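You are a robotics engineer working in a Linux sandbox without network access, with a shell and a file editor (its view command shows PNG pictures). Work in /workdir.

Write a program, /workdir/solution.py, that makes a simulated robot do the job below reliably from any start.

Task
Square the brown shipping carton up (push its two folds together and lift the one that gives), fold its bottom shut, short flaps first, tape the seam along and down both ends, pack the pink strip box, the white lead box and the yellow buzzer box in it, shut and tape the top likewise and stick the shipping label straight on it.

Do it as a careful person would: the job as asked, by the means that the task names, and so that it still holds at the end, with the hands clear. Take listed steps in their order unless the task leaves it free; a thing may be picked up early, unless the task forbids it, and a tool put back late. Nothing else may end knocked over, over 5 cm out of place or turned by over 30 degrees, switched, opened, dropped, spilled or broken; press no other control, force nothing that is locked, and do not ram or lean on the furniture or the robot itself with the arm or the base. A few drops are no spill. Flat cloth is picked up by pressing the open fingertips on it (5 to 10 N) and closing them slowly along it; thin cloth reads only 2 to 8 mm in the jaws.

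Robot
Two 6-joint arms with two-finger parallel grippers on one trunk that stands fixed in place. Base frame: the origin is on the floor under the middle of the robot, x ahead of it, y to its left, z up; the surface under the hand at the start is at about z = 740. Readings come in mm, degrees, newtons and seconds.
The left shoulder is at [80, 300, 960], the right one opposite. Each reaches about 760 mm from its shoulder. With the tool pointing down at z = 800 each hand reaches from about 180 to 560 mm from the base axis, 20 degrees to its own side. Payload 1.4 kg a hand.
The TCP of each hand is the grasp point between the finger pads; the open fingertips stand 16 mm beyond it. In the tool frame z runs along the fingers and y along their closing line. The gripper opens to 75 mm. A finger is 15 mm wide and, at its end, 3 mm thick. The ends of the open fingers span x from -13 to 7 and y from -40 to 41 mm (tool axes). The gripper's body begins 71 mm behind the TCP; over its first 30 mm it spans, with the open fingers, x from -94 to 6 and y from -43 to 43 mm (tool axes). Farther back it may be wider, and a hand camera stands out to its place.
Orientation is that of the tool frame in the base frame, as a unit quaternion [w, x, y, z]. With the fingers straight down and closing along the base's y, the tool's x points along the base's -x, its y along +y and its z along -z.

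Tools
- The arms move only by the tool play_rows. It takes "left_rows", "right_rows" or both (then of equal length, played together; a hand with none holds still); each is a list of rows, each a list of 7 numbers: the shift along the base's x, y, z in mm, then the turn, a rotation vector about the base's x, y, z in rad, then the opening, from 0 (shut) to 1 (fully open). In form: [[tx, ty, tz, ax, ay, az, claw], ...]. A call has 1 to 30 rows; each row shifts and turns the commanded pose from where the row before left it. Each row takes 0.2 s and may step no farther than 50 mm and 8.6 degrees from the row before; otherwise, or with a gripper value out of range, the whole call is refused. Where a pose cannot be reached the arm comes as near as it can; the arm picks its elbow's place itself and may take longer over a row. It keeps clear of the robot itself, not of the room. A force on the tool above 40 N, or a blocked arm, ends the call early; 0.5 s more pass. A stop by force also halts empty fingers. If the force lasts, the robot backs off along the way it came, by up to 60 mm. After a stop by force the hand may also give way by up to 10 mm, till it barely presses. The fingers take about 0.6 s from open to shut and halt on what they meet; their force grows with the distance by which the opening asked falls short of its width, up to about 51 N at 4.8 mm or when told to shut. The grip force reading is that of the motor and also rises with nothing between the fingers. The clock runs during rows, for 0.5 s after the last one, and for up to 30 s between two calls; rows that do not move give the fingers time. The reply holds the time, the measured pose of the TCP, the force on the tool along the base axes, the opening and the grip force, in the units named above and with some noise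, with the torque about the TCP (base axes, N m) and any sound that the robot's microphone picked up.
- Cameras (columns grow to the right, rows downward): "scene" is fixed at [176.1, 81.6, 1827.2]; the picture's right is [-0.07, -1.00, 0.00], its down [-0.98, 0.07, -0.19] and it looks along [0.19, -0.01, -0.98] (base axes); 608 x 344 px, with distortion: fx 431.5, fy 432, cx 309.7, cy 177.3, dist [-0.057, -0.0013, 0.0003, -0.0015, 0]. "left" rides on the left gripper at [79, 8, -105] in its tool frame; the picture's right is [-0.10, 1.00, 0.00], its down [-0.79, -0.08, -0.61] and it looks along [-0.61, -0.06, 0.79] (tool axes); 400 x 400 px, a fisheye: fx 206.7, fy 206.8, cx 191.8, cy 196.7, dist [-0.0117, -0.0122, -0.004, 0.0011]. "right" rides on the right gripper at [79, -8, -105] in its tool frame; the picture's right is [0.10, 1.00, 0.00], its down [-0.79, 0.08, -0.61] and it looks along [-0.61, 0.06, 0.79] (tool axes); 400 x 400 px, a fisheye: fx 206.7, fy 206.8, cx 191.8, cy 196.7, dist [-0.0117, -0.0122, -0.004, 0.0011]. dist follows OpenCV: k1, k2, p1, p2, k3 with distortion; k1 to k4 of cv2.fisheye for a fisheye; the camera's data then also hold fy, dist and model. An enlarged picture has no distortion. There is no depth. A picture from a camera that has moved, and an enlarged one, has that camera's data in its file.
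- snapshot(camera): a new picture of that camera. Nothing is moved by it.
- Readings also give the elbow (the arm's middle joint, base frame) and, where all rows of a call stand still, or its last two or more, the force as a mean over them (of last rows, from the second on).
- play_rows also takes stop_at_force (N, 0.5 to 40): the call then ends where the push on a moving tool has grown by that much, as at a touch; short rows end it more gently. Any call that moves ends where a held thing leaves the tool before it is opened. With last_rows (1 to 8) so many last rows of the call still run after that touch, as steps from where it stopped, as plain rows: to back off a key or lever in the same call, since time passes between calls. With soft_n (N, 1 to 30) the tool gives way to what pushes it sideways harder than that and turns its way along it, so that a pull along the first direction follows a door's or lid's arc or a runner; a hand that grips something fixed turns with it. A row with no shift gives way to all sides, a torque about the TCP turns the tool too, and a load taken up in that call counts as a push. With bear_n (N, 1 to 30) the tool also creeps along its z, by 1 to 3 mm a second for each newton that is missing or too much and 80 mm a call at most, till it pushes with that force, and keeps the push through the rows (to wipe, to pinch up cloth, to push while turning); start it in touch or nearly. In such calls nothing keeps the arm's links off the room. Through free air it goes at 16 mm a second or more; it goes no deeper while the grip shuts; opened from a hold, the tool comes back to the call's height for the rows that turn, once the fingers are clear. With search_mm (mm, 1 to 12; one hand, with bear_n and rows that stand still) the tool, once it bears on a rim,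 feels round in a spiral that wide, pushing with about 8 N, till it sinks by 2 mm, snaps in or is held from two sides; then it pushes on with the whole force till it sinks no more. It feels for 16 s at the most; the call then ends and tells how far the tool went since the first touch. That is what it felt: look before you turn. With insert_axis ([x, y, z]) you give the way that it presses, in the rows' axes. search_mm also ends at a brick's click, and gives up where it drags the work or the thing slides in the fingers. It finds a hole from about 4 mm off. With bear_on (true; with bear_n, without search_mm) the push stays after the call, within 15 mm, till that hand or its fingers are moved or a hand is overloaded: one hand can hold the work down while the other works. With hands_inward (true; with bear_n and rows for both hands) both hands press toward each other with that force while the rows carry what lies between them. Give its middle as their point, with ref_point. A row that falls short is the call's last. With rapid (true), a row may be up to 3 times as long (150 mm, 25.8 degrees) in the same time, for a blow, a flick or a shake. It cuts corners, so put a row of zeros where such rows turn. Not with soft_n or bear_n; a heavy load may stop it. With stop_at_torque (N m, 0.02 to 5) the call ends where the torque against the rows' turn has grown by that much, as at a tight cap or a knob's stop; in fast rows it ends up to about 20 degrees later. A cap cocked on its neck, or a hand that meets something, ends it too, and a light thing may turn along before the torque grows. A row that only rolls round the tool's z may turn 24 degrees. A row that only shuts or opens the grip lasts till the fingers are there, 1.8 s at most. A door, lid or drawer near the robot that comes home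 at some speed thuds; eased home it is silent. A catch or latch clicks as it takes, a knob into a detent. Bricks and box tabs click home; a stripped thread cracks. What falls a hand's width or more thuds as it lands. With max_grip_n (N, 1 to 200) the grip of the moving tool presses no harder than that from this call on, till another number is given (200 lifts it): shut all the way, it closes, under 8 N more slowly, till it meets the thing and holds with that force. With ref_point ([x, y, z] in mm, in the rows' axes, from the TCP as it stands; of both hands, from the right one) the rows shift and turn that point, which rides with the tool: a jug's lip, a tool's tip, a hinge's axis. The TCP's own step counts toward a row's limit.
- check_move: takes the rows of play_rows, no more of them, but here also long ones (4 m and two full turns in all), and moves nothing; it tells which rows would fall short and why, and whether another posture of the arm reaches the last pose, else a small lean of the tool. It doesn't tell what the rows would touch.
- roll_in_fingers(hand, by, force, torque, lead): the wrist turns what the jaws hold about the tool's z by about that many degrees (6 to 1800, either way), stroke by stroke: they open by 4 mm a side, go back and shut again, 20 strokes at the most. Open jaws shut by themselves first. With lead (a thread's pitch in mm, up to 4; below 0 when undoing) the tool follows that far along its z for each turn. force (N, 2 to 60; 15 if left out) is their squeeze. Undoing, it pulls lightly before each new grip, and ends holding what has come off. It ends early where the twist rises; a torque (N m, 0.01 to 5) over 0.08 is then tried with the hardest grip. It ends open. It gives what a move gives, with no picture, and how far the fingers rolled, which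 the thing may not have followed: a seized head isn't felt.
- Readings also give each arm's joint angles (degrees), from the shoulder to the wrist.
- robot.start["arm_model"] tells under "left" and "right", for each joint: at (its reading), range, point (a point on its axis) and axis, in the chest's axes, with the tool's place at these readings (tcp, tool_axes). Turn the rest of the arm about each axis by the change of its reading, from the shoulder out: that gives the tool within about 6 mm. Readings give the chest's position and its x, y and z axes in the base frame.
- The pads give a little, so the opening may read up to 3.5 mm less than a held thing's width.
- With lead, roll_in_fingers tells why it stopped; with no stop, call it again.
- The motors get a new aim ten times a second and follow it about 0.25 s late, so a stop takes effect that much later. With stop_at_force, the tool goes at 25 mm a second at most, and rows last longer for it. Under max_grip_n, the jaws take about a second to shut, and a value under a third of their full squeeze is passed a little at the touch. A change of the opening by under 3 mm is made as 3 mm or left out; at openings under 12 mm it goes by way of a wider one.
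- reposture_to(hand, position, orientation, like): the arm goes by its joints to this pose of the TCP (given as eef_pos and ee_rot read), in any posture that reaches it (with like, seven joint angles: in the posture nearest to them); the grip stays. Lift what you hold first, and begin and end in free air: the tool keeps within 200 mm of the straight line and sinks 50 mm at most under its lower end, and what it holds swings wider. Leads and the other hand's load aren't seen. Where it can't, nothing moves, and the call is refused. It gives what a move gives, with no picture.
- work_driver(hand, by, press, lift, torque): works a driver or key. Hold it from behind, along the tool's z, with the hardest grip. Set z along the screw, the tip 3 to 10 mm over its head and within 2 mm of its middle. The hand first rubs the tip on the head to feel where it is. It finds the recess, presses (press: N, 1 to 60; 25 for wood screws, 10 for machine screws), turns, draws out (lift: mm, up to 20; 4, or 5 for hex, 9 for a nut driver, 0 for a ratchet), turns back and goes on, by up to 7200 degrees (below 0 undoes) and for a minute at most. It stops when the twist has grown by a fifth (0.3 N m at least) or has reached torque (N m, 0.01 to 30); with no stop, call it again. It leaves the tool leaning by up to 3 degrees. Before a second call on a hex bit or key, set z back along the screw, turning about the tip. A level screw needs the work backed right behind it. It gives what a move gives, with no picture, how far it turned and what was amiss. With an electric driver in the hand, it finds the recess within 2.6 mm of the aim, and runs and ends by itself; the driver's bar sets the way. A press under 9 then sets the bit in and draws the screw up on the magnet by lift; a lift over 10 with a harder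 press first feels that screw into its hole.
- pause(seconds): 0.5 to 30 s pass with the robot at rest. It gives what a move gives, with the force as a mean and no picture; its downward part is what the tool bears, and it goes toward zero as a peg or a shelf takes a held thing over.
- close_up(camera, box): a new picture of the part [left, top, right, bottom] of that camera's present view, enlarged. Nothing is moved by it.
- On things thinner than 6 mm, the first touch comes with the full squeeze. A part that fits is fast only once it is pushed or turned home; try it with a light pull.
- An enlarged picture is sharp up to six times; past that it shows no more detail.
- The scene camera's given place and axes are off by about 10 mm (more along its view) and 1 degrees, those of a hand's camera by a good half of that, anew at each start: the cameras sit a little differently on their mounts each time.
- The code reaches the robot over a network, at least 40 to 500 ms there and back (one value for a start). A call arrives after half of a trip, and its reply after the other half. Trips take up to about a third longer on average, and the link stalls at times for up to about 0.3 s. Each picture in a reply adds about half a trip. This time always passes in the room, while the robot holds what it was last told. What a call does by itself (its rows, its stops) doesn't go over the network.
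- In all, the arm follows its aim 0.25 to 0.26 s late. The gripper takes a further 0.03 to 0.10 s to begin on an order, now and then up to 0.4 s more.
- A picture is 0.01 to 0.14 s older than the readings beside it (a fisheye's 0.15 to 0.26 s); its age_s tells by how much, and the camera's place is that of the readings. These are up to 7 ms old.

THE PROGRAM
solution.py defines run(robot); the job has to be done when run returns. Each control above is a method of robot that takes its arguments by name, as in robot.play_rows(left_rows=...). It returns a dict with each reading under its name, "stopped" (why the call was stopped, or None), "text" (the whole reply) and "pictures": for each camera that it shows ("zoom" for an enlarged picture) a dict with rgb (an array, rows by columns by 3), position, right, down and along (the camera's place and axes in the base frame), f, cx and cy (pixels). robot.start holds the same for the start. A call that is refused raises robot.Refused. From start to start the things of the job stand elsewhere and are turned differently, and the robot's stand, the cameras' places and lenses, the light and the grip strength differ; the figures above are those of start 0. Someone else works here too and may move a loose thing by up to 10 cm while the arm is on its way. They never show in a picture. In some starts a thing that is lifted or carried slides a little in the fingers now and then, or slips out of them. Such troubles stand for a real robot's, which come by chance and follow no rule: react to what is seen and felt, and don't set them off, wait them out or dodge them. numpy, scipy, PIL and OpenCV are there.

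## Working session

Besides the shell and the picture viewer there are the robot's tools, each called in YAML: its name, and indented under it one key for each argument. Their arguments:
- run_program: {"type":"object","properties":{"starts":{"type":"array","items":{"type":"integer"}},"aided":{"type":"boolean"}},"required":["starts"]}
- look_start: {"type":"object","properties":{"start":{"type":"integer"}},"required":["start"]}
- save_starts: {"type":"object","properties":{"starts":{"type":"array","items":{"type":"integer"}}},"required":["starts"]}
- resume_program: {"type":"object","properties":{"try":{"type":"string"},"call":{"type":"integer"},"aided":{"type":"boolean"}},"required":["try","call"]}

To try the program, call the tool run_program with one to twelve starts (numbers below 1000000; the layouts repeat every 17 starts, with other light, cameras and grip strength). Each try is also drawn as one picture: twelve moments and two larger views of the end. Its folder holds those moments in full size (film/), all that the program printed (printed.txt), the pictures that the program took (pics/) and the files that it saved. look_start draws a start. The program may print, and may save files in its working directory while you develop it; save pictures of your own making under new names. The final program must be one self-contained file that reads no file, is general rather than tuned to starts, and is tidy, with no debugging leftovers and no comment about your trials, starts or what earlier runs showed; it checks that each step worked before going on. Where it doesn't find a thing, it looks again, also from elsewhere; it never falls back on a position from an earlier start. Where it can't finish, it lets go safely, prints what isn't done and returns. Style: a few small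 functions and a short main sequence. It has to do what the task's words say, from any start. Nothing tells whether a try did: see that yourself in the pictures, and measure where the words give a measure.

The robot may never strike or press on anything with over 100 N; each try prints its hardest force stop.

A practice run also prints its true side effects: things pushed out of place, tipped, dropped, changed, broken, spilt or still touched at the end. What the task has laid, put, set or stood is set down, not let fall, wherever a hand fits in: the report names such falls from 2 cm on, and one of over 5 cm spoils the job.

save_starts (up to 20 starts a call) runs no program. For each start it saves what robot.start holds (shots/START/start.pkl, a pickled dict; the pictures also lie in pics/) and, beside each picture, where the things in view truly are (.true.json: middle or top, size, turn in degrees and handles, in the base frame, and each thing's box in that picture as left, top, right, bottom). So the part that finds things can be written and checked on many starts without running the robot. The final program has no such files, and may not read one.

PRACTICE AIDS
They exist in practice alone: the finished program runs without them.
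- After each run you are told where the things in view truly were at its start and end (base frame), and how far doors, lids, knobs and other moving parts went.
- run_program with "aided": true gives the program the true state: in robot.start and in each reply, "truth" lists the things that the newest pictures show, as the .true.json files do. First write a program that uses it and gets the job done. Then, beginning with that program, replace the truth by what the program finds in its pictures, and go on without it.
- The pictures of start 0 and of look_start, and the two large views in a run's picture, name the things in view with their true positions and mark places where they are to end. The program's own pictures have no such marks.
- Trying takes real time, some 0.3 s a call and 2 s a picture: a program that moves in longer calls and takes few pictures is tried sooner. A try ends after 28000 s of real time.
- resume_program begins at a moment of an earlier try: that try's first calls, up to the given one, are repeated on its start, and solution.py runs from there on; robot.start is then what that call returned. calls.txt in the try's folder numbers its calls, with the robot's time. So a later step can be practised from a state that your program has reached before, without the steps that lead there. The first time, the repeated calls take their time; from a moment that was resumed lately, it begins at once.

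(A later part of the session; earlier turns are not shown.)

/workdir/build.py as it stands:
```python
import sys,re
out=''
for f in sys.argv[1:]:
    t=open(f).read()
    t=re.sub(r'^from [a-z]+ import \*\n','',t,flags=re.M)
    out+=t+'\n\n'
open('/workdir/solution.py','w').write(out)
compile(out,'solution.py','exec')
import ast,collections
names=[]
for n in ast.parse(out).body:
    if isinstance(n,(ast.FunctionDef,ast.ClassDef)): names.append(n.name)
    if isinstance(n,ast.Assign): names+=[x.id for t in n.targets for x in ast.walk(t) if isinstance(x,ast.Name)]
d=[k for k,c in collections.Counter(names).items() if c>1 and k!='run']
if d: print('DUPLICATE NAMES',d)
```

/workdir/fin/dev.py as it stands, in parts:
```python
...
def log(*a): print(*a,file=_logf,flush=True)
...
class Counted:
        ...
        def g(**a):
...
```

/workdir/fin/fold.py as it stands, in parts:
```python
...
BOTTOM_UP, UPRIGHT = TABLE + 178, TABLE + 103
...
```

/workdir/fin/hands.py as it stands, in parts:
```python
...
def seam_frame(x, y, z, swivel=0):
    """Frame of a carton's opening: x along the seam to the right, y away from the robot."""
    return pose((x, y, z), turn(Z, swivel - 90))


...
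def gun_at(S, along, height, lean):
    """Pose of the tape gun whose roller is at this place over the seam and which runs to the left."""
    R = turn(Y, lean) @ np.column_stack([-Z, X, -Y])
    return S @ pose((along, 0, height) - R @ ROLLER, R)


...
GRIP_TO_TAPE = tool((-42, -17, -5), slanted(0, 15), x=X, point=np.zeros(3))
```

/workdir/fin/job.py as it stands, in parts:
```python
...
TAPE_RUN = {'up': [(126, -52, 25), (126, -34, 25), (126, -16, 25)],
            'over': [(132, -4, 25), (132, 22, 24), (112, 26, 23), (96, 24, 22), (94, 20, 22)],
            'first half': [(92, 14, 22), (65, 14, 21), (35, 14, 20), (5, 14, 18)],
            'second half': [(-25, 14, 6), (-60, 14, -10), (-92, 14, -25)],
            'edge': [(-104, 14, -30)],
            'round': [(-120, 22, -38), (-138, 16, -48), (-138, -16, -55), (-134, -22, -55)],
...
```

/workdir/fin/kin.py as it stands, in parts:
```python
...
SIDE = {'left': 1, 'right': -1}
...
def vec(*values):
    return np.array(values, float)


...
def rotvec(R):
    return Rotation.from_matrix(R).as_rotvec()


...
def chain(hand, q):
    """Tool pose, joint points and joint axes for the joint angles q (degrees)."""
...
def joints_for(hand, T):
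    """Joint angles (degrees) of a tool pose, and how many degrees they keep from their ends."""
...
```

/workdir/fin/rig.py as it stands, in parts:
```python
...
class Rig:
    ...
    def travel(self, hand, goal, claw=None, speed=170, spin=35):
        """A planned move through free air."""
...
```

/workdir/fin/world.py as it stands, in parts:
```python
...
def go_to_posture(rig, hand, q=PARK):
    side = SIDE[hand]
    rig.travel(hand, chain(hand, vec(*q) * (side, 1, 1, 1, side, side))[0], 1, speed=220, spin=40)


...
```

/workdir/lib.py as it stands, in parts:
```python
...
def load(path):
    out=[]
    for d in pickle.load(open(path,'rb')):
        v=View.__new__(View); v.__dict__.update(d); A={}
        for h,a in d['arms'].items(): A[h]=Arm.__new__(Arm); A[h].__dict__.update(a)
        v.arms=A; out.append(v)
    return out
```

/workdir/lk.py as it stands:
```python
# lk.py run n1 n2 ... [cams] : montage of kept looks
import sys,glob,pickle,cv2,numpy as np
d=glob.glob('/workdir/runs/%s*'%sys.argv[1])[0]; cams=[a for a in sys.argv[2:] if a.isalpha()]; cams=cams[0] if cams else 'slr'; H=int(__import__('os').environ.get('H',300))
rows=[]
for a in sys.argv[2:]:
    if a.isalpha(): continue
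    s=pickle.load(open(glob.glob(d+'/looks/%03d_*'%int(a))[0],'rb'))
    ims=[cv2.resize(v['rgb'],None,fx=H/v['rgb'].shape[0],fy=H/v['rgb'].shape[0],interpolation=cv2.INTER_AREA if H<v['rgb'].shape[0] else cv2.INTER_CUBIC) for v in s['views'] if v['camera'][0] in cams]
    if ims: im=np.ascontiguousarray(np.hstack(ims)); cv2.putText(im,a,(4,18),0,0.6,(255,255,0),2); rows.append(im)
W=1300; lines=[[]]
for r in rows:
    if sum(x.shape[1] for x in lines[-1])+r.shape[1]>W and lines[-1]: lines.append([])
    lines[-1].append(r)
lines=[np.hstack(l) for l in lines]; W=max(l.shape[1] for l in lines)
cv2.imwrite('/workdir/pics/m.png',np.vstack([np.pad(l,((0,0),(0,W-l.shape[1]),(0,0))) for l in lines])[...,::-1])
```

View /workdir/pics/m1.png

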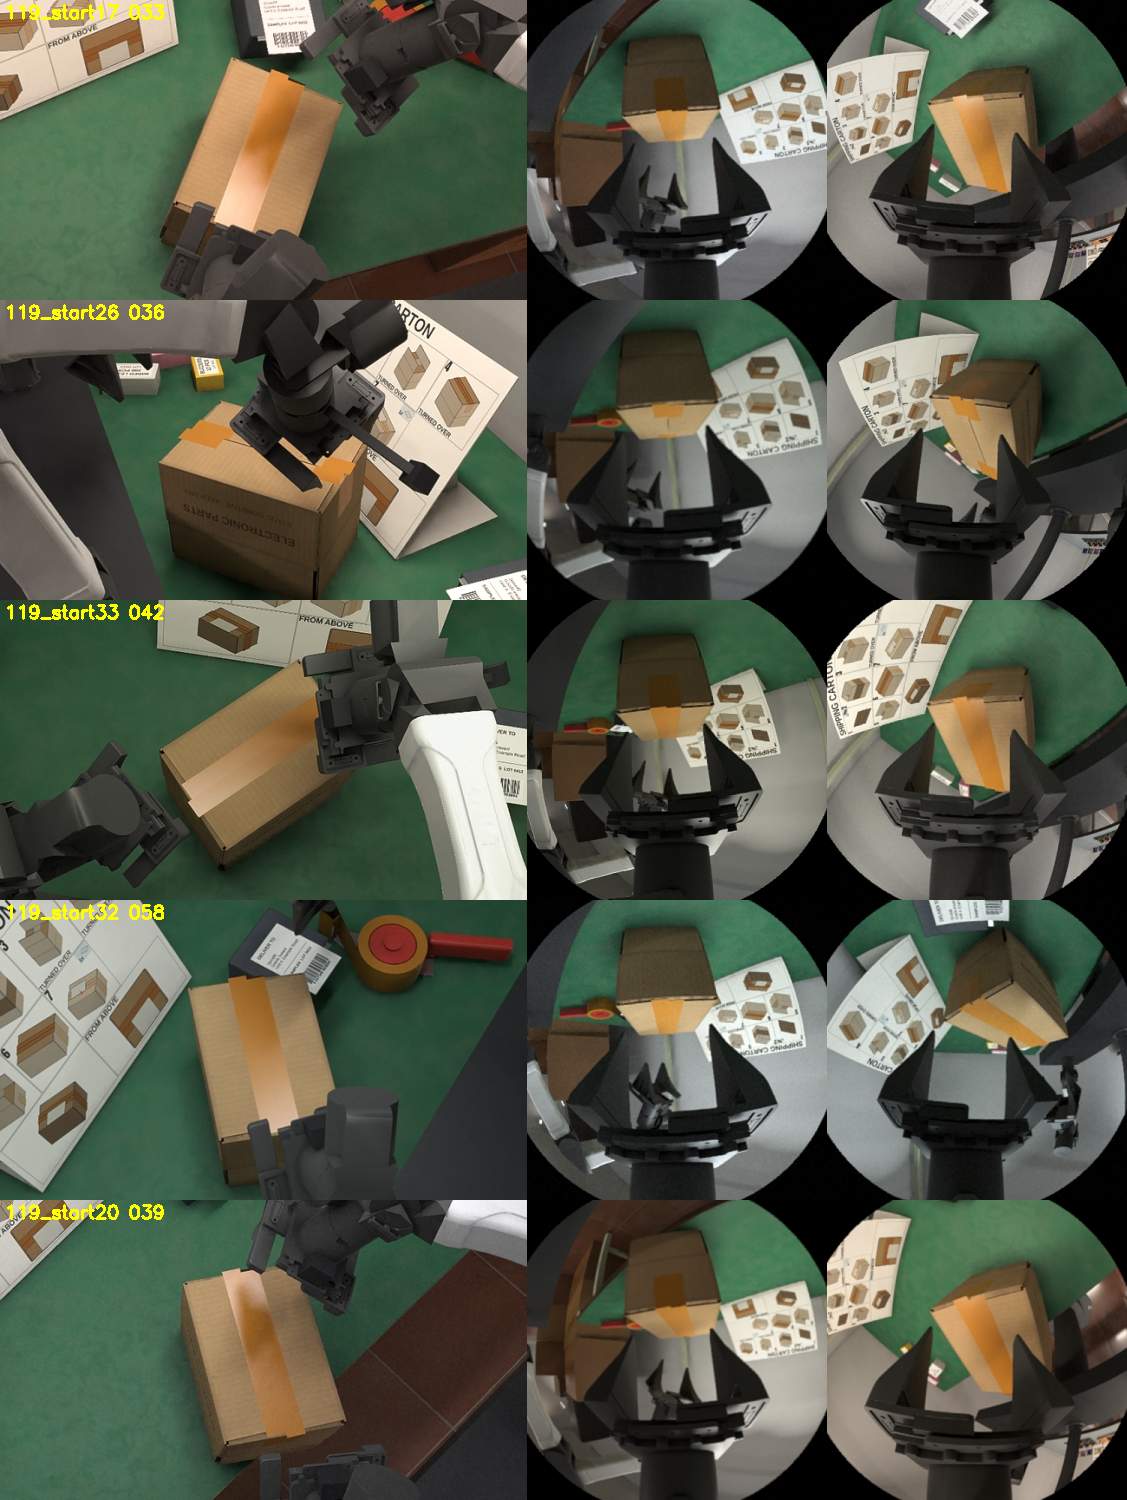

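```bash
cd /workdir && awk '$1>=418 && $1<=446' runs/119_start26/trace.txt | cut -c1-170; ls runs/119_start26/looks | sed -n 29,36p; H=380 python3 lk.py 119_start26 30 31 32 33
```

```text
419 t728.9 2 move<lay_tape<tape_seam | r q [-14.2  17.9 104.    4.8  60.3  -1.5] trail [-0.1 -2.6  0.2 -5.6  1.4  1.8] F [ 4.6 -2.3 -4.1] w 21.8 g 59 
420 t730.1 1 settle<lay_tape<tape_seam | r q [-14.4  17.7 104.1   3.6  60.3  -1.5] trail [-0.4 -2.4  0.6 -5.8  1.2  1.8] F [ 4.5 -1.7 -3.8] w 21.8 g 59 
421 t731.3 1 settle<lay_tape<tape_seam | r q [-14.5  17.8 104.6   3.1  59.9  -1.5] trail [-0.6 -0.8  0.5 -5.3  1.4  1.8] F [ 1.6 -0.9 -2.3] w 21.8 g 59 
422 t732.5 1 settle<lay_tape<tape_seam | r q [-14.5  17.8 104.8   2.9  60.   -1.6] trail [-0.6 -0.8  0.3 -5.1  3.2  1.9] F [ 1.  -0.2 -3.8] w 21.8 g 59 
423 t734.3 3 move<firm<run_gun | r q [-13.4  15.3 107.2   2.8  60.3  -0.3] trail [ 1.5 -2.   1.7  1.5  6.1  7.3] F [ 8.6 -6.4 -3.8] w 21.8 g 59 
424 t736.2 4 move<firm<run_gun | r q [-13.1  13.9 106.5   4.6  59.3  -0.4] trail [ 1.2 -2.2 -0.9  2.8  6.2  7.4] F [ 2.6 -3.8 -8.2] w 21.8 g 59 
425 t738.0 4 move<firm<run_gun | r q [-13.1  13.  103.    9.2  59.2  -0.4] trail [ 1.2 -2.5 -0.6  1.7  6.1  7.5] F [ 2.1 -3.4 -6.7] w 21.8 g 59 
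426 t739.5 2 move<firm<run_gun | r q [-13.5  13.1  99.6  11.   58.9  -1.3] trail [-0.8 -0.5 -1.9 -4.8  2.6  1.2] F [-3.4  1.4 -6. ] w 21.8 g 59 
427 t741.3 4 move<firm<run_gun | r q [-13.3  12.1  93.7  16.2  58.4  -2.1] trail [-0.3 -2.4 -1.4 -3.8  1.2  1.4] F [-0.4  1.2 -6.5] w 21.8 g 59 
428 t743.2 4 move<firm<run_gun | r q [-11.7   8.   97.3  16.2  56.7  -0.9] trail [ 0.1 -2.6  1.1 -5.9  1.   2.5] F [ 4.4 -2.2 -1.9] w 21.8 g 59 
429 t744.9 3 move<firm<run_gun | r q [ -9.7   4.  102.4  14.   54.9  -0.2] trail [-0.1 -2.3  0.7 -5.9  0.7  2.3] F [ 4.6 -2.4 -2.6] w 21.8 g 58 
430 t746.2 1 move<firm<run_gun | r q [ -9.4   3.8 103.8  13.1  54.5   0. ] trail [-0.2 -2.3  0.5 -6.   0.9  2.3] F [ 4.5 -3.2 -2.2] w 21.8 g 58 
431 t747.7 2 move<firm<run_gun | r q [ -9.4   3.5 105.8  11.5  52.9  -0.4] trail [ 0.  -1.1  1.3 -5.1 -0.7 -1. ] F [ 3.9 -2.3  1.5] w 21.8 g 59 
432 t749.8 5 move<firm<run_gun | r q [ -6.1  -1.6 111.2   8.5  50.4   0. ] trail [-0.  -1.3  1.5 -4.3 -0.3  0.3] F [ 4.2 -2.2  1.7] w 21.8 g 59 
433 t751.9 5 move<firm<run_gun | r q [ -1.8  -7.4 117.1   6.7  46.6   2.8] trail [-0.1 -1.2  1.2 -3.7 -0.   0.1] F [ 4.3 -1.3  1.7] w 21.8 g 59 
434 t754.2 6 move<firm<run_gun | r q [  4.  -13.3 121.5   6.2  41.1   3.5] trail [-0.3 -1.3  1.2 -3.1  0.   0.5] F [ 2.1 -1.9  1. ] w 21.8 g 59 
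435 t755.9 0 peek<gunlog<run_gun 
438 t761.9 17 move<lay_tape<tape_seam | l q [-20.2  37.7  72.9  62.7 -53.   24.4] trail [ 0.2  1.4 -2.   2.9 -2.   1.5] F [-6.5  1.1 -1.9] w 0.0 g 42 
439 t764.9 10 move<firm<run_gun | r q [ 20.3 -23.6 125.   11.3  23.   -0.7] trail [-0.5 -1.3  1.3 -1.8 -0.  -1.3] F [ 3.2  0.2 -0.2] w 21.8 g 59 
440 t768.6 13 move<firm<run_gun | r q [ 48.7 -28.1 126.5  12.3  -8.3  -7.5] trail [-0.7 -0.3 -0.  -0.9  0.2 -1.5] F [-0.5 -1.6 -1.3] w 21.8 g 59 
441 t772.0 12 move<firm<run_gun | r q [ 72.8 -19.8 123.9   8.  -36.  -16.3] trail [-0.3 -0.4  0.6 -2.4  0.7 -0.5] F [-0.2 -3.2 -1.5] w 21.8 g 59 
442 t774.5 7 move<lay_tape<tape_seam | l q [-34.1  46.6  57.7  52.2 -51.    3.7] trail [-0.1  1.5 -1.3 -0.9  0.9 -1.4] F [-6.5  3.6 -1.4] w 0.0 g 42 
443 t776.5 4 move<lay_tape<tape_seam | l q [-33.9  47.5  62.6  47.3 -51.5   1.5] trail [-0.3  5.8  3.1  1.5 11.3  2.9] F [ 3.3  0.6 17.7] w 0.0 g 42 
444 t778.5 4 move<firm<run_gun | r q [ 79.1 -16.4 123.3   6.2 -43.2 -19.3] trail [-0.1 -0.4  0.7 -3.   0.5 -0.3] F [ 0.3 -4.2 -1.7] w 21.8 g 59 
445 t780.8 6 move<firm<run_gun | r q [ 86.9  -9.5 120.1   4.  -52.5 -24.4] trail [ 0.  -1.1 -1.  -4.6 -2.3 -3.7] F [ 0.  -4.4 -6.2] w 21.8 g 59 
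446 t783.4 8 move<firm<run_gun | r q [ 93.   -0.3 116.7  -0.8 -62.2 -31.2] trail [ 1.   0.1 -0.5 -4.9 -2.  -4.5] F [ 3.4 -7.7 -5.4] w 21.8 g 59 
029_carton.pkl
030_carton.pkl
031_gun_held.pkl
032_gun_held.pkl
033_gun_held.pkl
034_gun.pkl
035_carton.pkl
036_seam.pkl
```

View /workdir/pics/m.png

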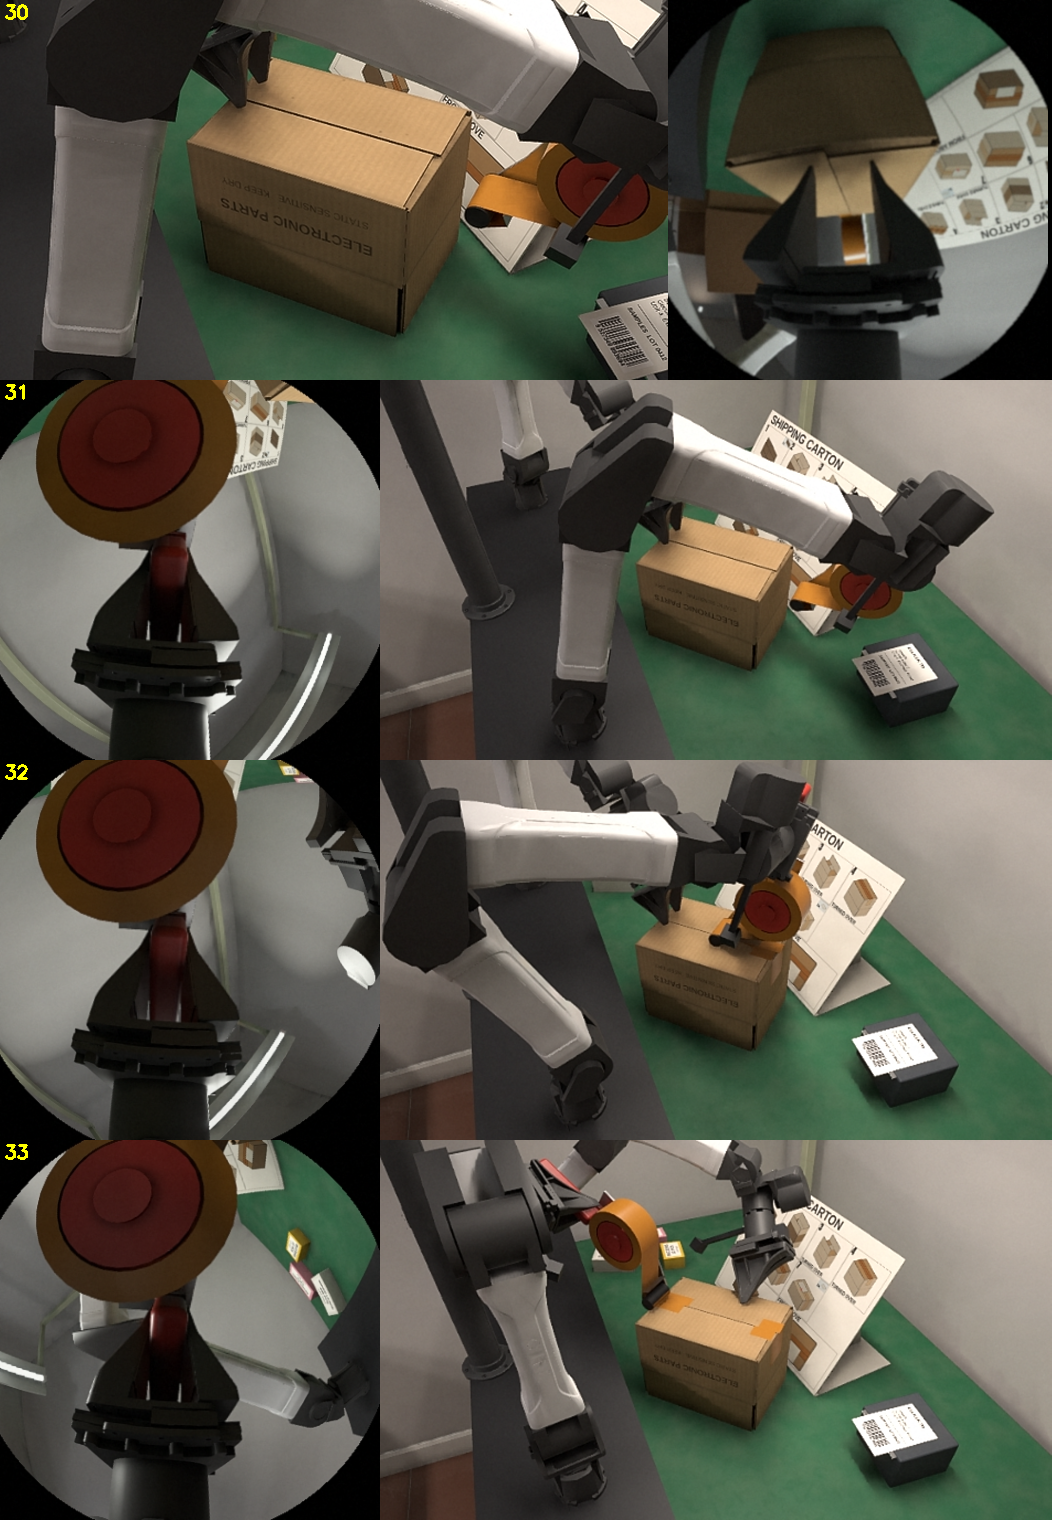

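```bash
cd /workdir && cat > gh.py <<'E'
import sys,glob,pickle,numpy as np
np.set_printoptions(precision=1,suppress=True,linewidth=200)
for r in sys.argv[1:]:
    print(r)
    for f in sorted(glob.glob('runs/%s/looks/*_gun_held.pkl'%r))[:6]:
        s=pickle.load(open(f,'rb')); T={t['name'].replace('brown shipping carton','c').strip():t for v in s['views'] for t in v['truth'] or []}
        e='bottom' if s['step'][:2]=='04' else 'top'; g=T.get('red tape gun',{})
        print('  ',f[-16:-13],e,[T.get('c %s %s flap'%(k,e),{}).get('now') for k in('front','back','left','right')],'walls',T.get('c left wall',{}).get('now'),{k:g[k] for k in g if k in('centre','yaw','tilt')})
print(g, T.keys())
E
python3 gh.py 119_start26 119_start17 119_start20 119_start33 119_start25; grep -h "first half\|second half" runs/119_*/log.txt | cut -c1-110
```

```text
119_start26
   031 bottom [90.3, 89.3, 90.0, 90.0] walls 87.5 {'centre': [516.0, -294.0, 995.0], 'yaw': 134.0, 'tilt': 89}
   032 bottom [90.3, 90.3, 90.0, 90.0] walls 87.5 {'centre': [405.0, -173.0, 1052.0], 'yaw': 132.0, 'tilt': 90}
   033 bottom [90.3, 90.3, 90.0, 90.0] walls 87.4 {'centre': [200.0, 41.0, 1054.0], 'yaw': -51.0, 'tilt': 92}
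   076 top [90.3, 90.3, 90.0, 90.0] walls 88.9 {'centre': [529.0, -276.0, 925.0], 'yaw': 131.0, 'tilt': 91}
   077 top [90.3, 90.4, 90.1, 90.0] walls 88.8 {'centre': [411.0, -157.0, 979.0], 'yaw': 128.0, 'tilt': 91}
   078 top [90.3, 90.1, 90.0, 90.0] walls 88.8 {'centre': [202.0, 71.0, 908.0], 'yaw': -48.0, 'tilt': 91}
119_start17
   028 bottom [90.3, 90.1, 90.0, 90.0] walls 87.4 {'centre': [576.0, -248.0, 999.0], 'yaw': 135.0, 'tilt': 91}
   029 bottom [90.3, 90.3, 90.0, 90.0] walls 87.5 {'centre': [455.0, -142.0, 1049.0], 'yaw': 134.0, 'tilt': 91}
   030 bottom [90.2, 90.3, 89.9, 89.9] walls 87.4 {'centre': [232.0, 68.0, 981.0], 'yaw': -42.0, 'tilt': 91}
119_start20
   034 bottom [90.3, 90.3, 90.0, 90.0] walls 87.4 {'centre': [636.0, -220.0, 987.0], 'yaw': 144.0, 'tilt': 90}
   035 bottom [90.3, 90.3, 90.0, 90.0] walls 87.4 {'centre': [501.0, -132.0, 1050.0], 'yaw': 141.0, 'tilt': 91}
   036 bottom [90.3, 90.3, 90.0, 90.0] walls 87.4 {'centre': [242.0, 44.0, 982.0], 'yaw': -33.0, 'tilt': 91}
   074 top [90.3, 90.3, 90.0, 90.0] walls 87.4 {'centre': [611.0, -254.0, 925.0], 'yaw': 133.0, 'tilt': 91}
   075 top [90.3, 90.3, 90.0, 90.0] walls 87.4 {'centre': [488.0, -143.0, 975.0], 'yaw': 132.0, 'tilt': 91}
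   076 top [90.3, 90.2, 90.0, 90.0] walls 87.4 {'centre': [266.0, 74.0, 909.0], 'yaw': -43.0, 'tilt': 91}
119_start33
   037 bottom [90.3, 90.3, 90.0, 90.0] walls 87.4 {'centre': [555.0, -298.0, 999.0], 'yaw': 129.0, 'tilt': 91}
   038 bottom [90.3, 90.3, 90.0, 90.0] walls 87.4 {'centre': [443.0, -176.0, 1050.0], 'yaw': 128.0, 'tilt': 91}
   039 bottom [90.3, 90.3, 90.0, 90.0] walls 87.4 {'centre': [231.0, 48.0, 975.0], 'yaw': -49.0, 'tilt': 90}
   075 top [90.3, 90.3, 90.0, 90.0] walls 87.5 {'centre': [551.0, -304.0, 920.0], 'yaw': 127.0, 'tilt': 91}
   076 top [90.3, 90.3, 90.0, 90.0] walls 87.4 {'centre': [447.0, -179.0, 976.0], 'yaw': 127.0, 'tilt': 91}
   077 top [90.3, 90.2, 90.0, 90.0] walls 87.4 {'centre': [240.0, 59.0, 906.0], 'yaw': -49.0, 'tilt': 90}
119_start25
   032 bottom [90.3, 90.3, 90.0, 90.0] walls 87.4 {'centre': [591.0, -255.0, 997.0], 'yaw': 133.0, 'tilt': 92}
   033 bottom [90.3, 90.3, 90.0, 90.0] walls 87.4 {'centre': [468.0, -148.0, 1051.0], 'yaw': 128.0, 'tilt': 92}
   034 bottom [90.3, 90.3, 90.0, 90.0] walls 87.4 {'centre': [251.0, 77.0, 989.0], 'yaw': -44.0, 'tilt': 91}
   072 top [90.3, 90.3, 90.0, 90.0] walls 87.5 {'centre': [596.0, -262.0, 922.0], 'yaw': 130.0, 'tilt': 92}
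   073 top [90.3, 90.3, 90.0, 90.0] walls 87.5 {'centre': [477.0, -152.0, 977.0], 'yaw': 127.0, 'tilt': 91}
   074 top [90.3, 90.2, 90.0, 90.0] walls 87.5 {'centre': [263.0, 85.0, 914.0], 'yaw': -45.0, 'tilt': 91}
{'name': 'red tape gun', 'centre': [263.0, 85.0, 914.0], 'size': [307.0, 125.0, 58.0], 'yaw': -45.0, 'tilt': 91, 'foot_top_z': [777.0, 1051.0], 'handles': [[202.0, 148.0, 951.0]]} dict_keys(['c', 'shipping label', 'c front top flap', 'red tape gun', 'c right top flap', 'c back top flap', 'c left top flap', 'c right wall', 'c back wall', 'c back bottom flap', 'c left wall', 'leaflet', 'label feeder'])
     first half roller [ 7.2 -1.1 13.8] F [2.9 2.2 2.8] w 21.8 grip off [ 2.7 -1.6  3.2]
     second half roller [-84.8   0.7  16.2] F [ 3.  -1.2 -0.4] w 21.8 
     first half roller [37.9 17.6  9.1] F [ 0.6  1.2 -0.4] w 21.8 grip off [ 0.  -4.1  0.8]
     second half roller [-29.8  -0.7  10. ] F [6.3 3.1 0.1] w 22.0 
     first half roller [ 8.1  0.3 10.9] F [5.  2.6 3.1] w 21.8 grip off [-1.  -0.8  3.5]
     second half roller [-92.5  -2.7  12.9] F [0.9 2.  3.3] w 21.8 
     first half roller [ 6.2 -1.4 12. ] F [3.8 2.3 2.4] w 21.8 grip off [-1.3  0.3  2.3]
     second half roller [-87.6   0.8  14.2] F [ 3.  -3.3  0.2] w 21.8 
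     first half roller [ 8.6  0.1 12.1] F [4.3 2.9 2.3] w 21.7 grip off [-0.6 -2.  -1.2]
     second half roller [-93.5   3.1  14.2] F [ 3.2 -2.4 -1.8] w 21.7 
     first half roller [ 6.9 -1.2 12.8] F [3.9 1.8 1.6] w 21.7 grip off [-1.4 -1.7 -3.3]
     second half roller [-89.2   1.3  14.2] F [ 1.6 -0.1  2.9] w 21.7 
     first half roller [12.3  1.9 15.6] F [4.  2.7 2.1] w 21.9 grip off [ 2.3  0.  -0.4]
     second half roller [-87.   -1.5  14.5] F [ 3.1 -2.   0.1] w 21.9 
     first half roller [ 8.5  1.1 16.6] F [3.5 1.6 1.6] w 21.9 grip off [1.6 0.2 2.6]
     second half roller [-88.7  -1.7  15.3] F [ 2.2 -1.6  1.3] w 21.9 
     first half roller [ 8.2  0.8 13.5] F [4.2 2.6 3.4] w 21.8 grip off [-0.8  2.7 -2.3]
     second half roller [-85.5  -3.7  11.6] F [ 3.1 -2.3 -1.4] w 21.8 
     first half roller [ 6.3  0.6 13.7] F [3.2 2.6 0.9] w 21.8 grip off [-2.3  2.9 -2.3]
     second half roller [-88.4  -3.9  11.9] F [ 2.3 -3.8  0.6] w 21.8 
     first half roller [8.  2.7 8.3] F [3.5 1.8 1. ] w 21.8 grip off [-5.2 -1.8  3.3]
     second half roller [-98.5   5.2   8.3] F [ 2.1 -2.4 -1.5] w 21.8 
     first half roller [ 9.8  2.1 13.4] F [3.3 1.7 0.6] w 21.8 grip off [-2.1 -0.8  2.9]
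     second half roller [-93.3   1.3  12.1] F [ 2.8 -3.3 -0.3] w 21.8 
     first half roller [ 9.7  0.8 11.6] F [4.2 1.3 2.5] w 22.0 grip off [-0.4 -4.1  1.4]
     second half roller [-86.1  -0.1  11.9] F [ 2.4 -2.3 -1.3] w 22.0 
     first half roller [ 7.2  1.  11.9] F [3.6 2.1 0.6] w 22.0 grip off [-1.3 -3.4  3.3]
     second half roller [-88.2  -1.2  12.3] F [ 2.4 -2.5  1.3] w 22.0 
     first half roller [10.6  0.2 14.6] F [4.5 1.9 3.2] w 22.0 grip off [1.5 0.8 4.7]
     second half roller [-84.7  -2.1  14.5] F [ 1.5 -2.4 -0.7] w 22.0 
     first half roller [10.8  1.2 14.8] F [4.8 2.4 0.7] w 22.0 grip off [0.8 0.7 1.3]
     second half roller [-86.7   0.5  15. ] F [ 1.3 -1.2  2.2] w 22.0 
     first half roller [ 9.2  0.  10.6] F [3.6 2.5 1.7] w 21.8 grip off [-2.3  1.4  2.5]
     second half roller [-92.7   1.2  13.1] F [ 2.4 -2.3 -0.9] w 21.8 
     first half roller [10.6  1.3 12.9] F [3.4 2.5 2.5] w 21.8 grip off [-0.1  1.7  3.5]
     second half roller [-93.1   1.7  15. ] F [ 2.6 -3.2  0.2] w 21.8 
```

```bash
cd /workdir && cat > fin/x2.py <<'E'
def rows_to(rig,hand,T,n=12):
    arm=rig.arms[hand]; a,b=joints_for(hand,arm.sent)[0],joints_for(hand,T)[0]
    P=[arm.sent]+[chain(hand,a+(b-a)*s)[0] for s in np.linspace(0,1,n+1)[1:]]
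    return [np.r_[B[:3,3]-A[:3,3],rotvec(B[:3,:3]@A[:3,:3].T),0.3].tolist() for A,B in zip(P,P[1:])]
def run(robot):
    rig=Rig(robot); rig.blocks={}
    for h in SIDE: go_to_posture(rig,h)
    rig.travel('right',chain('right',vec(60,-20,124,8,-30,-16))[0],0.3)
    log(robot.start['text'][:1500])
    for z in (BOTTOM_UP,UPRIGHT):
      for sw in (45,30):
        for x in (340,360,380,400):
            S=seam_frame(x,-80,z,sw)
            for step in (TAPE_RUN['round'][1],TAPE_RUN['round'][2],TAPE_RUN['down'][2]):
                T=gun_at(S,*step)@GRIP_TO_TAPE; q=joints_for('right',T)[0]
                try: t=robot.check_move(right_rows=rows_to(rig,'right',T,4))['text']
                except Exception as e: t=str(e)
                log(z,sw,x,step,q,chain('right',q)[1][3],chain('right',q)[1][4],t[:260].replace('\n',' / '))
E
echo "SPY=''; FILM=0; REAL=1; LAST=99; RESUME=None" > /tmp/conf.py; python3 build.py fin/{kin,cam,plan,rig,mask,cal,see,things,carton,hands,track,world,handle,fold,job,dev,x2}.py /tmp/conf.py
```

```text
(no output)
```

run_program:
  starts: [26,17]

```text
start 26: the program ran to its end; ended at 36 s after 51 calls; force stops 0; side effects: none; picture: runs/120_start26/film.png
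truly, at the start (base frame, mm): brown shipping carton middle [339.0, -27.0, 742.0], turned -94.0 degrees; pink strip box middle [303.0, 176.0, 758.0], turned -9.0 degrees; brown shipping carton inside top [295.0, -24.0, 818.0], turned -94.0 degrees; white lead box middle [240.0, 327.0, 759.0], turned -108.0 degrees; yellow buzzer box middle [400.0, 366.0, 757.0], turned 80.0 degrees; shipping label middle [544.0, -361.0, 815.0], turned -96.0 degrees; brown shipping carton left bottom flap middle [257.0, 14.0, 748.0], turned to 0.0 degrees (shut 90.0, open 0.0); brown shipping carton front bottom flap middle [251.0, -21.0, 742.0], turned to 0.0 degrees (shut 90.0, open 0.0); brown shipping carton left wall middle [342.0, 8.0, 748.0], turned to 2.0 degrees (shut 90.0, open 0.0); brown shipping carton back bottom flap middle [241.0, -171.0, 751.0], turned to 0.0 degrees (shut 90.0, open 0.0); brown shipping carton back wall middle [329.0, -177.0, 751.0], turned to 178.0 degrees (shut 90.0, open 0.0); brown shipping carton right bottom flap middle [242.0, -206.0, 744.0], turned to -0.0 degrees (shut 90.0, open 0.0); brown shipping carton left top flap middle [427.0, 2.0, 748.0], turned to 0.0 degrees (shut 90.0, open 0.0); brown shipping carton front top flap middle [428.0, -33.0, 742.0], turned to 0.0 degrees (shut 90.0, open 0.0); brown shipping carton right wall middle [327.0, -212.0, 744.0], turned to 2.0 degrees (shut 90.0, open 0.0); brown shipping carton back top flap middle [418.0, -183.0, 751.0], turned to 0.0 degrees (shut 90.0, open 0.0)
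truly, at the end (base frame, mm): brown shipping carton middle [339.0, -27.0, 742.0], turned -94.0 degrees; pink strip box middle [303.0, 176.0, 758.0], turned -9.0 degrees; brown shipping carton inside top [295.0, -24.0, 818.0], turned -94.0 degrees; white lead box middle [240.0, 327.0, 759.0], turned -108.0 degrees; yellow buzzer box middle [400.0, 366.0, 757.0], turned 80.0 degrees; shipping label middle [544.0, -361.0, 815.0], turned -96.0 degrees; brown shipping carton left bottom flap middle [257.0, 14.0, 748.0], turned to 0.0 degrees (shut 90.0, open 0.0); brown shipping carton left wall middle [342.0, 8.0, 748.0], turned to 2.0 degrees (shut 90.0, open 0.0); brown shipping carton front bottom flap middle [251.0, -21.0, 742.0], turned to 0.0 degrees (shut 90.0, open 0.0); brown shipping carton left top flap middle [427.0, 2.0, 748.0], turned to 0.0 degrees (shut 90.0, open 0.0); brown shipping carton back wall middle [329.0, -177.0, 751.0], turned to 178.0 degrees (shut 90.0, open 0.0); brown shipping carton back bottom flap middle [241.0, -171.0, 751.0], turned to 0.0 degrees (shut 90.0, open 0.0); brown shipping carton front top flap middle [428.0, -33.0, 742.0], turned to 0.0 degrees (shut 90.0, open 0.0); leaflet middle [576.0, 21.0, 873.0], turned -85.0 degrees; brown shipping carton back top flap middle [418.0, -183.0, 751.0], turned to 0.0 degrees (shut 90.0, open 0.0); brown shipping carton right bottom flap middle [242.0, -206.0, 744.0], turned to -0.0 degrees (shut 90.0, open 0.0)
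truly, parts that move: brown shipping carton left bottom flap turns from 90 (shut) to 0 (open) degrees: 0 at the start, 0 to 0 on the way, 0 at the end; brown shipping carton front bottom flap turns from 90 (shut) to 0 (open) degrees: 0 at the start, 0 to 0 on the way, 0 at the end; brown shipping carton left wall turns from 90 (shut) to 0 (open) degrees: 2 at the start, 2 to 2 on the way, 2 at the end; brown shipping carton back bottom flap turns from 90 (shut) to 0 (open) degrees: 0 at the start, 0 to 0 on the way, 0 at the end; brown shipping carton back wall turns from 90 (shut) to 0 (open) degrees: 178 at the start, 178 to 178 on the way, 178 at the end; brown shipping carton right bottom flap turns from 90 (shut) to 0 (open) degrees: -0 at the start, -0 to -0 on the way, -0 at the end; brown shipping carton left top flap turns from 90 (shut) to 0 (open) degrees: 0 at the start, 0 to 0 on the way, 0 at the end; brown shipping carton front top flap turns from 90 (shut) to 0 (open) degrees: 0 at the start, 0 to 0 on the way, 0 at the end

start 17: the program ran to its end; ended at 23 s after 51 calls; force stops 0; side effects: none; picture: runs/120_start17/film.png
truly, at the start (base frame, mm): pink strip box middle [420.0, 270.0, 758.0], turned 171.0 degrees; brown shipping carton inside top [348.0, 84.0, 818.0], turned -87.0 degrees; white lead box middle [317.0, 406.0, 759.0], turned -175.0 degrees; yellow buzzer box middle [477.0, 471.0, 757.0], turned 65.0 degrees; shipping label middle [613.0, -229.0, 815.0], turned -101.0 degrees; brown shipping carton back bottom flap middle [311.0, -68.0, 751.0], turned to 0.0 degrees (shut 90.0, open 0.0); brown shipping carton front bottom flap middle [303.0, 81.0, 742.0], turned to 0.0 degrees (shut 90.0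, open 0.0); brown shipping carton back wall middle [400.0, -64.0, 751.0], turned to 178.0 degrees (shut 90.0, open 0.0); brown shipping carton left bottom flap middle [306.0, 117.0, 748.0], turned to 0.0 degrees (shut 90.0, open 0.0); brown shipping carton left wall middle [390.0, 121.0, 748.0], turned to 2.0 degrees (shut 90.0, open 0.0); brown shipping carton left top flap middle [475.0, 126.0, 748.0], turned to 0.0 degrees (shut 90.0, open 0.0); brown shipping carton back top flap middle [489.0, -59.0, 751.0], turned to 0.0 degrees (shut 90.0, open 0.0); brown shipping carton front top flap middle [481.0, 91.0, 742.0], turned to 0.0 degrees (shut 90.0, open 0.0); leaflet middle [710.0, 144.0, 873.0], turned -80.0 degrees
truly, at the end (base frame, mm): pink strip box middle [420.0, 270.0, 758.0], turned 171.0 degrees; brown shipping carton inside top [348.0, 84.0, 818.0], turned -87.0 degrees; white lead box middle [317.0, 406.0, 759.0], turned -175.0 degrees; yellow buzzer box middle [477.0, 471.0, 757.0], turned 65.0 degrees; shipping label middle [613.0, -229.0, 815.0], turned -101.0 degrees; brown shipping carton back bottom flap middle [311.0, -68.0, 751.0], turned to 0.0 degrees (shut 90.0, open 0.0); brown shipping carton back wall middle [400.0, -64.0, 751.0], turned to 178.0 degrees (shut 90.0, open 0.0); brown shipping carton front bottom flap middle [303.0, 81.0, 742.0], turned to 0.0 degrees (shut 90.0, open 0.0); brown shipping carton left bottom flap middle [306.0, 117.0, 748.0], turned to 0.0 degrees (shut 90.0, open 0.0); brown shipping carton back top flap middle [489.0, -59.0, 751.0], turned to 0.0 degrees (shut 90.0, open 0.0); brown shipping carton left wall middle [390.0, 121.0, 748.0], turned to 2.0 degrees (shut 90.0, open 0.0); brown shipping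 carton front top flap middle [481.0, 91.0, 742.0], turned to 0.0 degrees (shut 90.0, open 0.0); brown shipping carton left top flap middle [475.0, 126.0, 748.0], turned to 0.0 degrees (shut 90.0, open 0.0)
truly, parts that move: brown shipping carton back bottom flap turns from 90 (shut) to 0 (open) degrees: 0 at the start, 0 to 0 on the way, 0 at the end; brown shipping carton front bottom flap turns from 90 (shut) to 0 (open) degrees: 0 at the start, 0 to 0 on the way, 0 at the end; brown shipping carton back wall turns from 90 (shut) to 0 (open) degrees: 178 at the start, 178 to 178 on the way, 178 at the end; brown shipping carton left bottom flap turns from 90 (shut) to 0 (open) degrees: 0 at the start, 0 to 0 on the way, 0 at the end; brown shipping carton left wall turns from 90 (shut) to 0 (open) degrees: 2 at the start, 2 to 2 on the way, 2 at the end; brown shipping carton left top flap turns from 90 (shut) to 0 (open) degrees: 0 at the start, 0 to 0 on the way, 0 at the end; brown shipping carton back top flap turns from 90 (shut) to 0 (open) degrees: 0 at the start, 0 to 0 on the way, 0 at the end; brown shipping carton front top flap turns from 90 (shut) to 0 (open) degrees: 0 at the start, 0 to 0 on the way, 0 at the end
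```

```bash
cd /workdir && grep -v "^left_\|^right_" runs/120_start26/log.txt | cut -c1-330 | head -90
```

```text
time: 0.0
chest position: [-0.2, 0.1, 960.0]
chest axes: [[1.0, 0.0, 0.0], [0.0, 1.0, 0.0], [0.0, 0.0, 1.0]]
918.0 45 340 (-138, 16, -48) [ 97.5   2.1 114.8  -5.2 -62.1 -29.6] [  23.9  -27.  1166.3] [  14.9   41.1 1138.9] right hand would fall short: row 4 (row 4: the arm would meet the robot's body; short by 8.0 mm and 1.0 degrees; no clear posture reaches the last pose from here; it does with the tool turned by [-8.0, 12.0, -1.0] deg
918.0 45 340 (-138, -16, -55) [ 99.8  10.2 119.2 -18.3 -65.7 -36.5] [   9.9  -10.2 1110.5] [  -1.8   57.8 1083.8] right hand would fall short: row 4 (row 4: the arm would meet the robot's body; short by 29.0 mm and 3.0 degrees; no clear posture reaches the last pose from here; it does with the tool turned by [0.0, 4.0, 15.0] deg
918.0 45 340 (-126, -56, -55) [ 98.7  13.  126.6 -29.3 -64.7 -37.4] [  17.1  -19.3 1069.4] [   6.7   49.3 1043.8] right hand would fall short: row 4 (row 4: the arm would meet the robot's body; short by 19.0 mm and 2.0 degrees; no clear posture reaches the last pose from here; it does with the tool turned by [-6.0, 11.0, 8.0] de
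918.0 45 360 (-138, 16, -48) [ 94.2   1.6 116.   -7.9 -59.  -32. ] [  40.   -28.4 1163.8] [  34.9   41.1 1138.9] every row is in reach
918.0 45 360 (-138, -16, -55) [ 96.7   9.7 120.5 -21.3 -62.8 -39. ] [  26.3  -11.7 1107.8] [  18.2   57.8 1083.8] right hand would fall short: row 4 (row 4: the arm would meet the robot's body; short by 6.0 mm and 1.0 degrees; no clear posture reaches the last pose from here; it does with the tool turned by [-6.0, 6.0, -12.0] de
918.0 45 360 (-126, -56, -55) [ 95.5  12.8 127.7 -32.2 -61.6 -39.8] [  33.3  -20.6 1066.9] [  26.7   49.3 1043.8] every row is in reach
918.0 45 380 (-138, 16, -48) [ 90.9   1.4 116.7 -10.1 -55.8 -34. ] [  55.9  -29.3 1161.7] [  54.9   41.1 1138.9] every row is in reach
918.0 45 380 (-138, -16, -55) [ 93.5   9.4 121.4 -23.7 -59.8 -41. ] [  42.5  -12.7 1105.6] [  38.2   57.8 1083.8] every row is in reach
918.0 45 380 (-126, -56, -55) [ 92.2  12.7 128.4 -34.5 -58.5 -41.7] [  49.4  -21.5 1064.8] [  46.7   49.3 1043.8] every row is in reach
918.0 45 400 (-138, 16, -48) [ 87.5   1.4 117.  -11.9 -52.6 -35.7] [  71.8  -29.8 1160. ] [  74.9   41.1 1138.9] every row is in reach
918.0 45 400 (-138, -16, -55) [ 90.3   9.4 122.  -25.7 -56.7 -42.7] [  58.5  -13.4 1103.8] [  58.2   57.8 1083.8] every row is in reach
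918.0 45 400 (-126, -56, -55) [ 88.9  12.8 128.7 -36.4 -55.3 -43.4] [  65.3  -22.1 1063.1] [  66.7   49.3 1043.8] every row is in reach
918.0 30 340 (-138, 16, -48) [ 90.4  19.2  92.5   7.5 -69.2 -21.4] [  57.7   56.5 1175. ] [  57.3  121.1 1138.9] every row is in reach
918.0 30 340 (-138, -16, -55) [ 91.9  26.3  95.3  -2.6 -72.1 -28.1] [  47.6   76.9 1119.6] [  45.5  141.6 1083.8] every row is in reach
918.0 30 340 (-126, -56, -55) [ 91.1  27.5 103.6 -13.2 -71.5 -29.3] [  52.8   65.8 1078.4] [  51.5  131.2 1043.8] every row is in reach
918.0 30 360 (-138, 16, -48) [ 87.6  18.9  93.6   3.5 -66.8 -24.8] [  74.6   54.7 1171.4] [  77.3  121.1 1138.9] every row is in reach
918.0 30 360 (-138, -16, -55) [ 89.3  26.1  96.5  -7.1 -69.8 -31.8] [  64.7   74.8 1115.6] [  65.5  141.6 1083.8] every row is in reach
918.0 30 360 (-126, -56, -55) [ 88.5  27.5 104.5 -17.5 -69.1 -32.8] [  69.7   64.  1074.6] [  71.5  131.2 1043.8] every row is in reach
918.0 30 380 (-138, 16, -48) [ 84.9  19.   94.1   0.4 -64.3 -27.6] [  91.3   53.6 1168.5] [  97.3  121.1 1138.9] every row is in reach
918.0 30 380 (-138, -16, -55) [ 86.7  26.2  97.2 -10.5 -67.5 -34.7] [  81.6   73.5 1112.4] [  85.5  141.6 1083.8] every row is in reach
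918.0 30 380 (-126, -56, -55) [ 85.8  27.8 104.9 -20.7 -66.7 -35.6] [  86.5   62.8 1071.5] [  91.5  131.2 1043.8] every row is in reach
918.0 30 400 (-138, 16, -48) [ 82.2  19.4  94.2  -2.1 -61.8 -29.8] [ 108.    52.9 1166.1] [ 117.3  121.1 1138.9] every row is in reach
918.0 30 400 (-138, -16, -55) [ 84.1  26.5  97.3 -13.2 -65.1 -37.1] [  98.4   72.7 1109.8] [ 105.5  141.6 1083.8] every row is in reach
918.0 30 400 (-126, -56, -55) [ 83.2  28.2 104.9 -23.2 -64.2 -37.8] [ 103.2   62.1 1069. ] [ 111.5  131.2 1043.8] every row is in reach
843.0 45 340 (-138, 16, -48) [ 97.5   8.5 126.2 -23.  -62.1 -29.6] [  23.9  -27.  1091.3] [  14.9   41.1 1063.9] right hand would fall short: row 4 (row 4: the arm would meet the robot's body; short by 9.0 mm and 1.0 degrees; no clear posture reaches the last pose from here; it does with the tool turned by [-8.0, 12.0, -1.0] deg
843.0 45 340 (-138, -16, -55) [ 99.8  20.  127.  -35.8 -65.7 -36.5] [   9.9  -10.2 1035.5] [  -1.8   57.8 1008.8] right hand would fall short: row 4 (row 4: the arm would meet the robot's body; short by 30.0 mm and 3.0 degrees; no clear posture reaches the last pose from here; it does with the tool turned by [0.0, 4.0, 15.0] deg
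843.0 45 340 (-126, -56, -55) [ 98.7  25.8 131.7 -47.2 -64.7 -37.4] [ 17.1 -19.3 994.4] [  6.7  49.3 968.8] right hand would fall short: row 4 (row 4: the arm would meet the robot's body; short by 23.0 mm and 2.0 degrees; no clear posture reaches the last pose from here; it does with the tool turned by [-6.0, 11.0, 8.0] degrees 
843.0 45 360 (-138, 16, -48) [ 94.2   8.2 127.3 -25.8 -59.  -32. ] [  40.   -28.4 1088.8] [  34.9   41.1 1063.9] every row is in reach
843.0 45 360 (-138, -16, -55) [ 96.7  19.8 128.2 -39.  -62.8 -39. ] [  26.3  -11.7 1032.8] [  18.2   57.8 1008.8] right hand would fall short: row 4 (row 4: the arm would meet the robot's body; short by 9.0 mm and 1.0 degrees; no clear posture reaches the last pose from here; it does with the tool turned by [-6.0, 6.0, -12.0] de
843.0 45 360 (-126, -56, -55) [ 95.5  25.8 132.7 -50.3 -61.6 -39.8] [ 33.3 -20.6 991.9] [ 26.7  49.3 968.8] every row is in reach
843.0 45 380 (-138, 16, -48) [ 90.9   8.1 127.9 -28.1 -55.8 -34. ] [  55.9  -29.3 1086.7] [  54.9   41.1 1063.9] every row is in reach
843.0 45 380 (-138, -16, -55) [ 93.5  19.7 128.9 -41.5 -59.8 -41. ] [  42.5  -12.7 1030.6] [  38.2   57.8 1008.8] every row is in reach
843.0 45 380 (-126, -56, -55) [ 92.2  25.9 133.2 -52.7 -58.5 -41.7] [ 49.4 -21.5 989.8] [ 46.7  49.3 968.8] every row is in reach
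843.0 45 400 (-138, 16, -48) [ 87.5   8.3 128.1 -29.9 -52.6 -35.7] [  71.8  -29.8 1085. ] [  74.9   41.1 1063.9] every row is in reach
843.0 45 400 (-138, -16, -55) [ 90.3  19.8 129.4 -43.5 -56.7 -42.7] [  58.5  -13.4 1028.8] [  58.2   57.8 1008.8] every row is in reach
843.0 45 400 (-126, -56, -55) [ 88.9  26.2 133.5 -54.5 -55.3 -43.4] [ 65.3 -22.1 988.1] [ 66.7  49.3 968.8] every row is in reach
843.0 30 340 (-138, 16, -48) [ 90.4  23.6 104.   -8.4 -69.2 -21.4] [  57.7   56.5 1100. ] [  57.3  121.1 1063.9] every row is in reach
843.0 30 340 (-138, -16, -55) [ 91.9  33.3 103.2 -17.5 -72.1 -28.1] [  47.6   76.9 1044.6] [  45.5  141.6 1008.8] every row is in reach
843.0 30 340 (-126, -56, -55) [ 91.1  36.7 108.9 -27.7 -71.5 -29.3] [  52.8   65.8 1003.4] [ 51.5 131.2 968.8] every row is in reach
843.0 30 360 (-138, 16, -48) [ 87.6  23.6 104.8 -12.4 -66.8 -24.8] [  74.6   54.7 1096.4] [  77.3  121.1 1063.9] every row is in reach
843.0 30 360 (-138, -16, -55) [ 89.3  33.3 104.2 -22.  -69.8 -31.8] [  64.7   74.8 1040.6] [  65.5  141.6 1008.8] every row is in reach
843.0 30 360 (-126, -56, -55) [ 88.5  37.  109.5 -31.9 -69.1 -32.8] [ 69.7  64.  999.6] [ 71.5 131.2 968.8] every row is in reach
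843.0 30 380 (-138, 16, -48) [ 84.9  23.9 105.2 -15.6 -64.3 -27.6] [  91.3   53.6 1093.5] [  97.3  121.1 1063.9] every row is in reach
843.0 30 380 (-138, -16, -55) [ 86.7  33.6 104.6 -25.4 -67.5 -34.7] [  81.6   73.5 1037.4] [  85.5  141.6 1008.8] every row is in reach
843.0 30 380 (-126, -56, -55) [ 85.8  37.4 109.7 -35.1 -66.7 -35.6] [ 86.5  62.8 996.5] [ 91.5 131.2 968.8] every row is in reach
843.0 30 400 (-138, 16, -48) [ 82.2  24.4 105.1 -18.  -61.8 -29.8] [ 108.    52.9 1091.1] [ 117.3  121.1 1063.9] every row is in reach
843.0 30 400 (-138, -16, -55) [ 84.1  34.  104.6 -28.  -65.1 -37.1] [  98.4   72.7 1034.8] [ 105.5  141.6 1008.8] every row is in reach
843.0 30 400 (-126, -56, -55) [ 83.2  37.9 109.5 -37.5 -64.2 -37.8] [103.2  62.1 994. ] [111.5 131.2 968.8] every row is in reach
```

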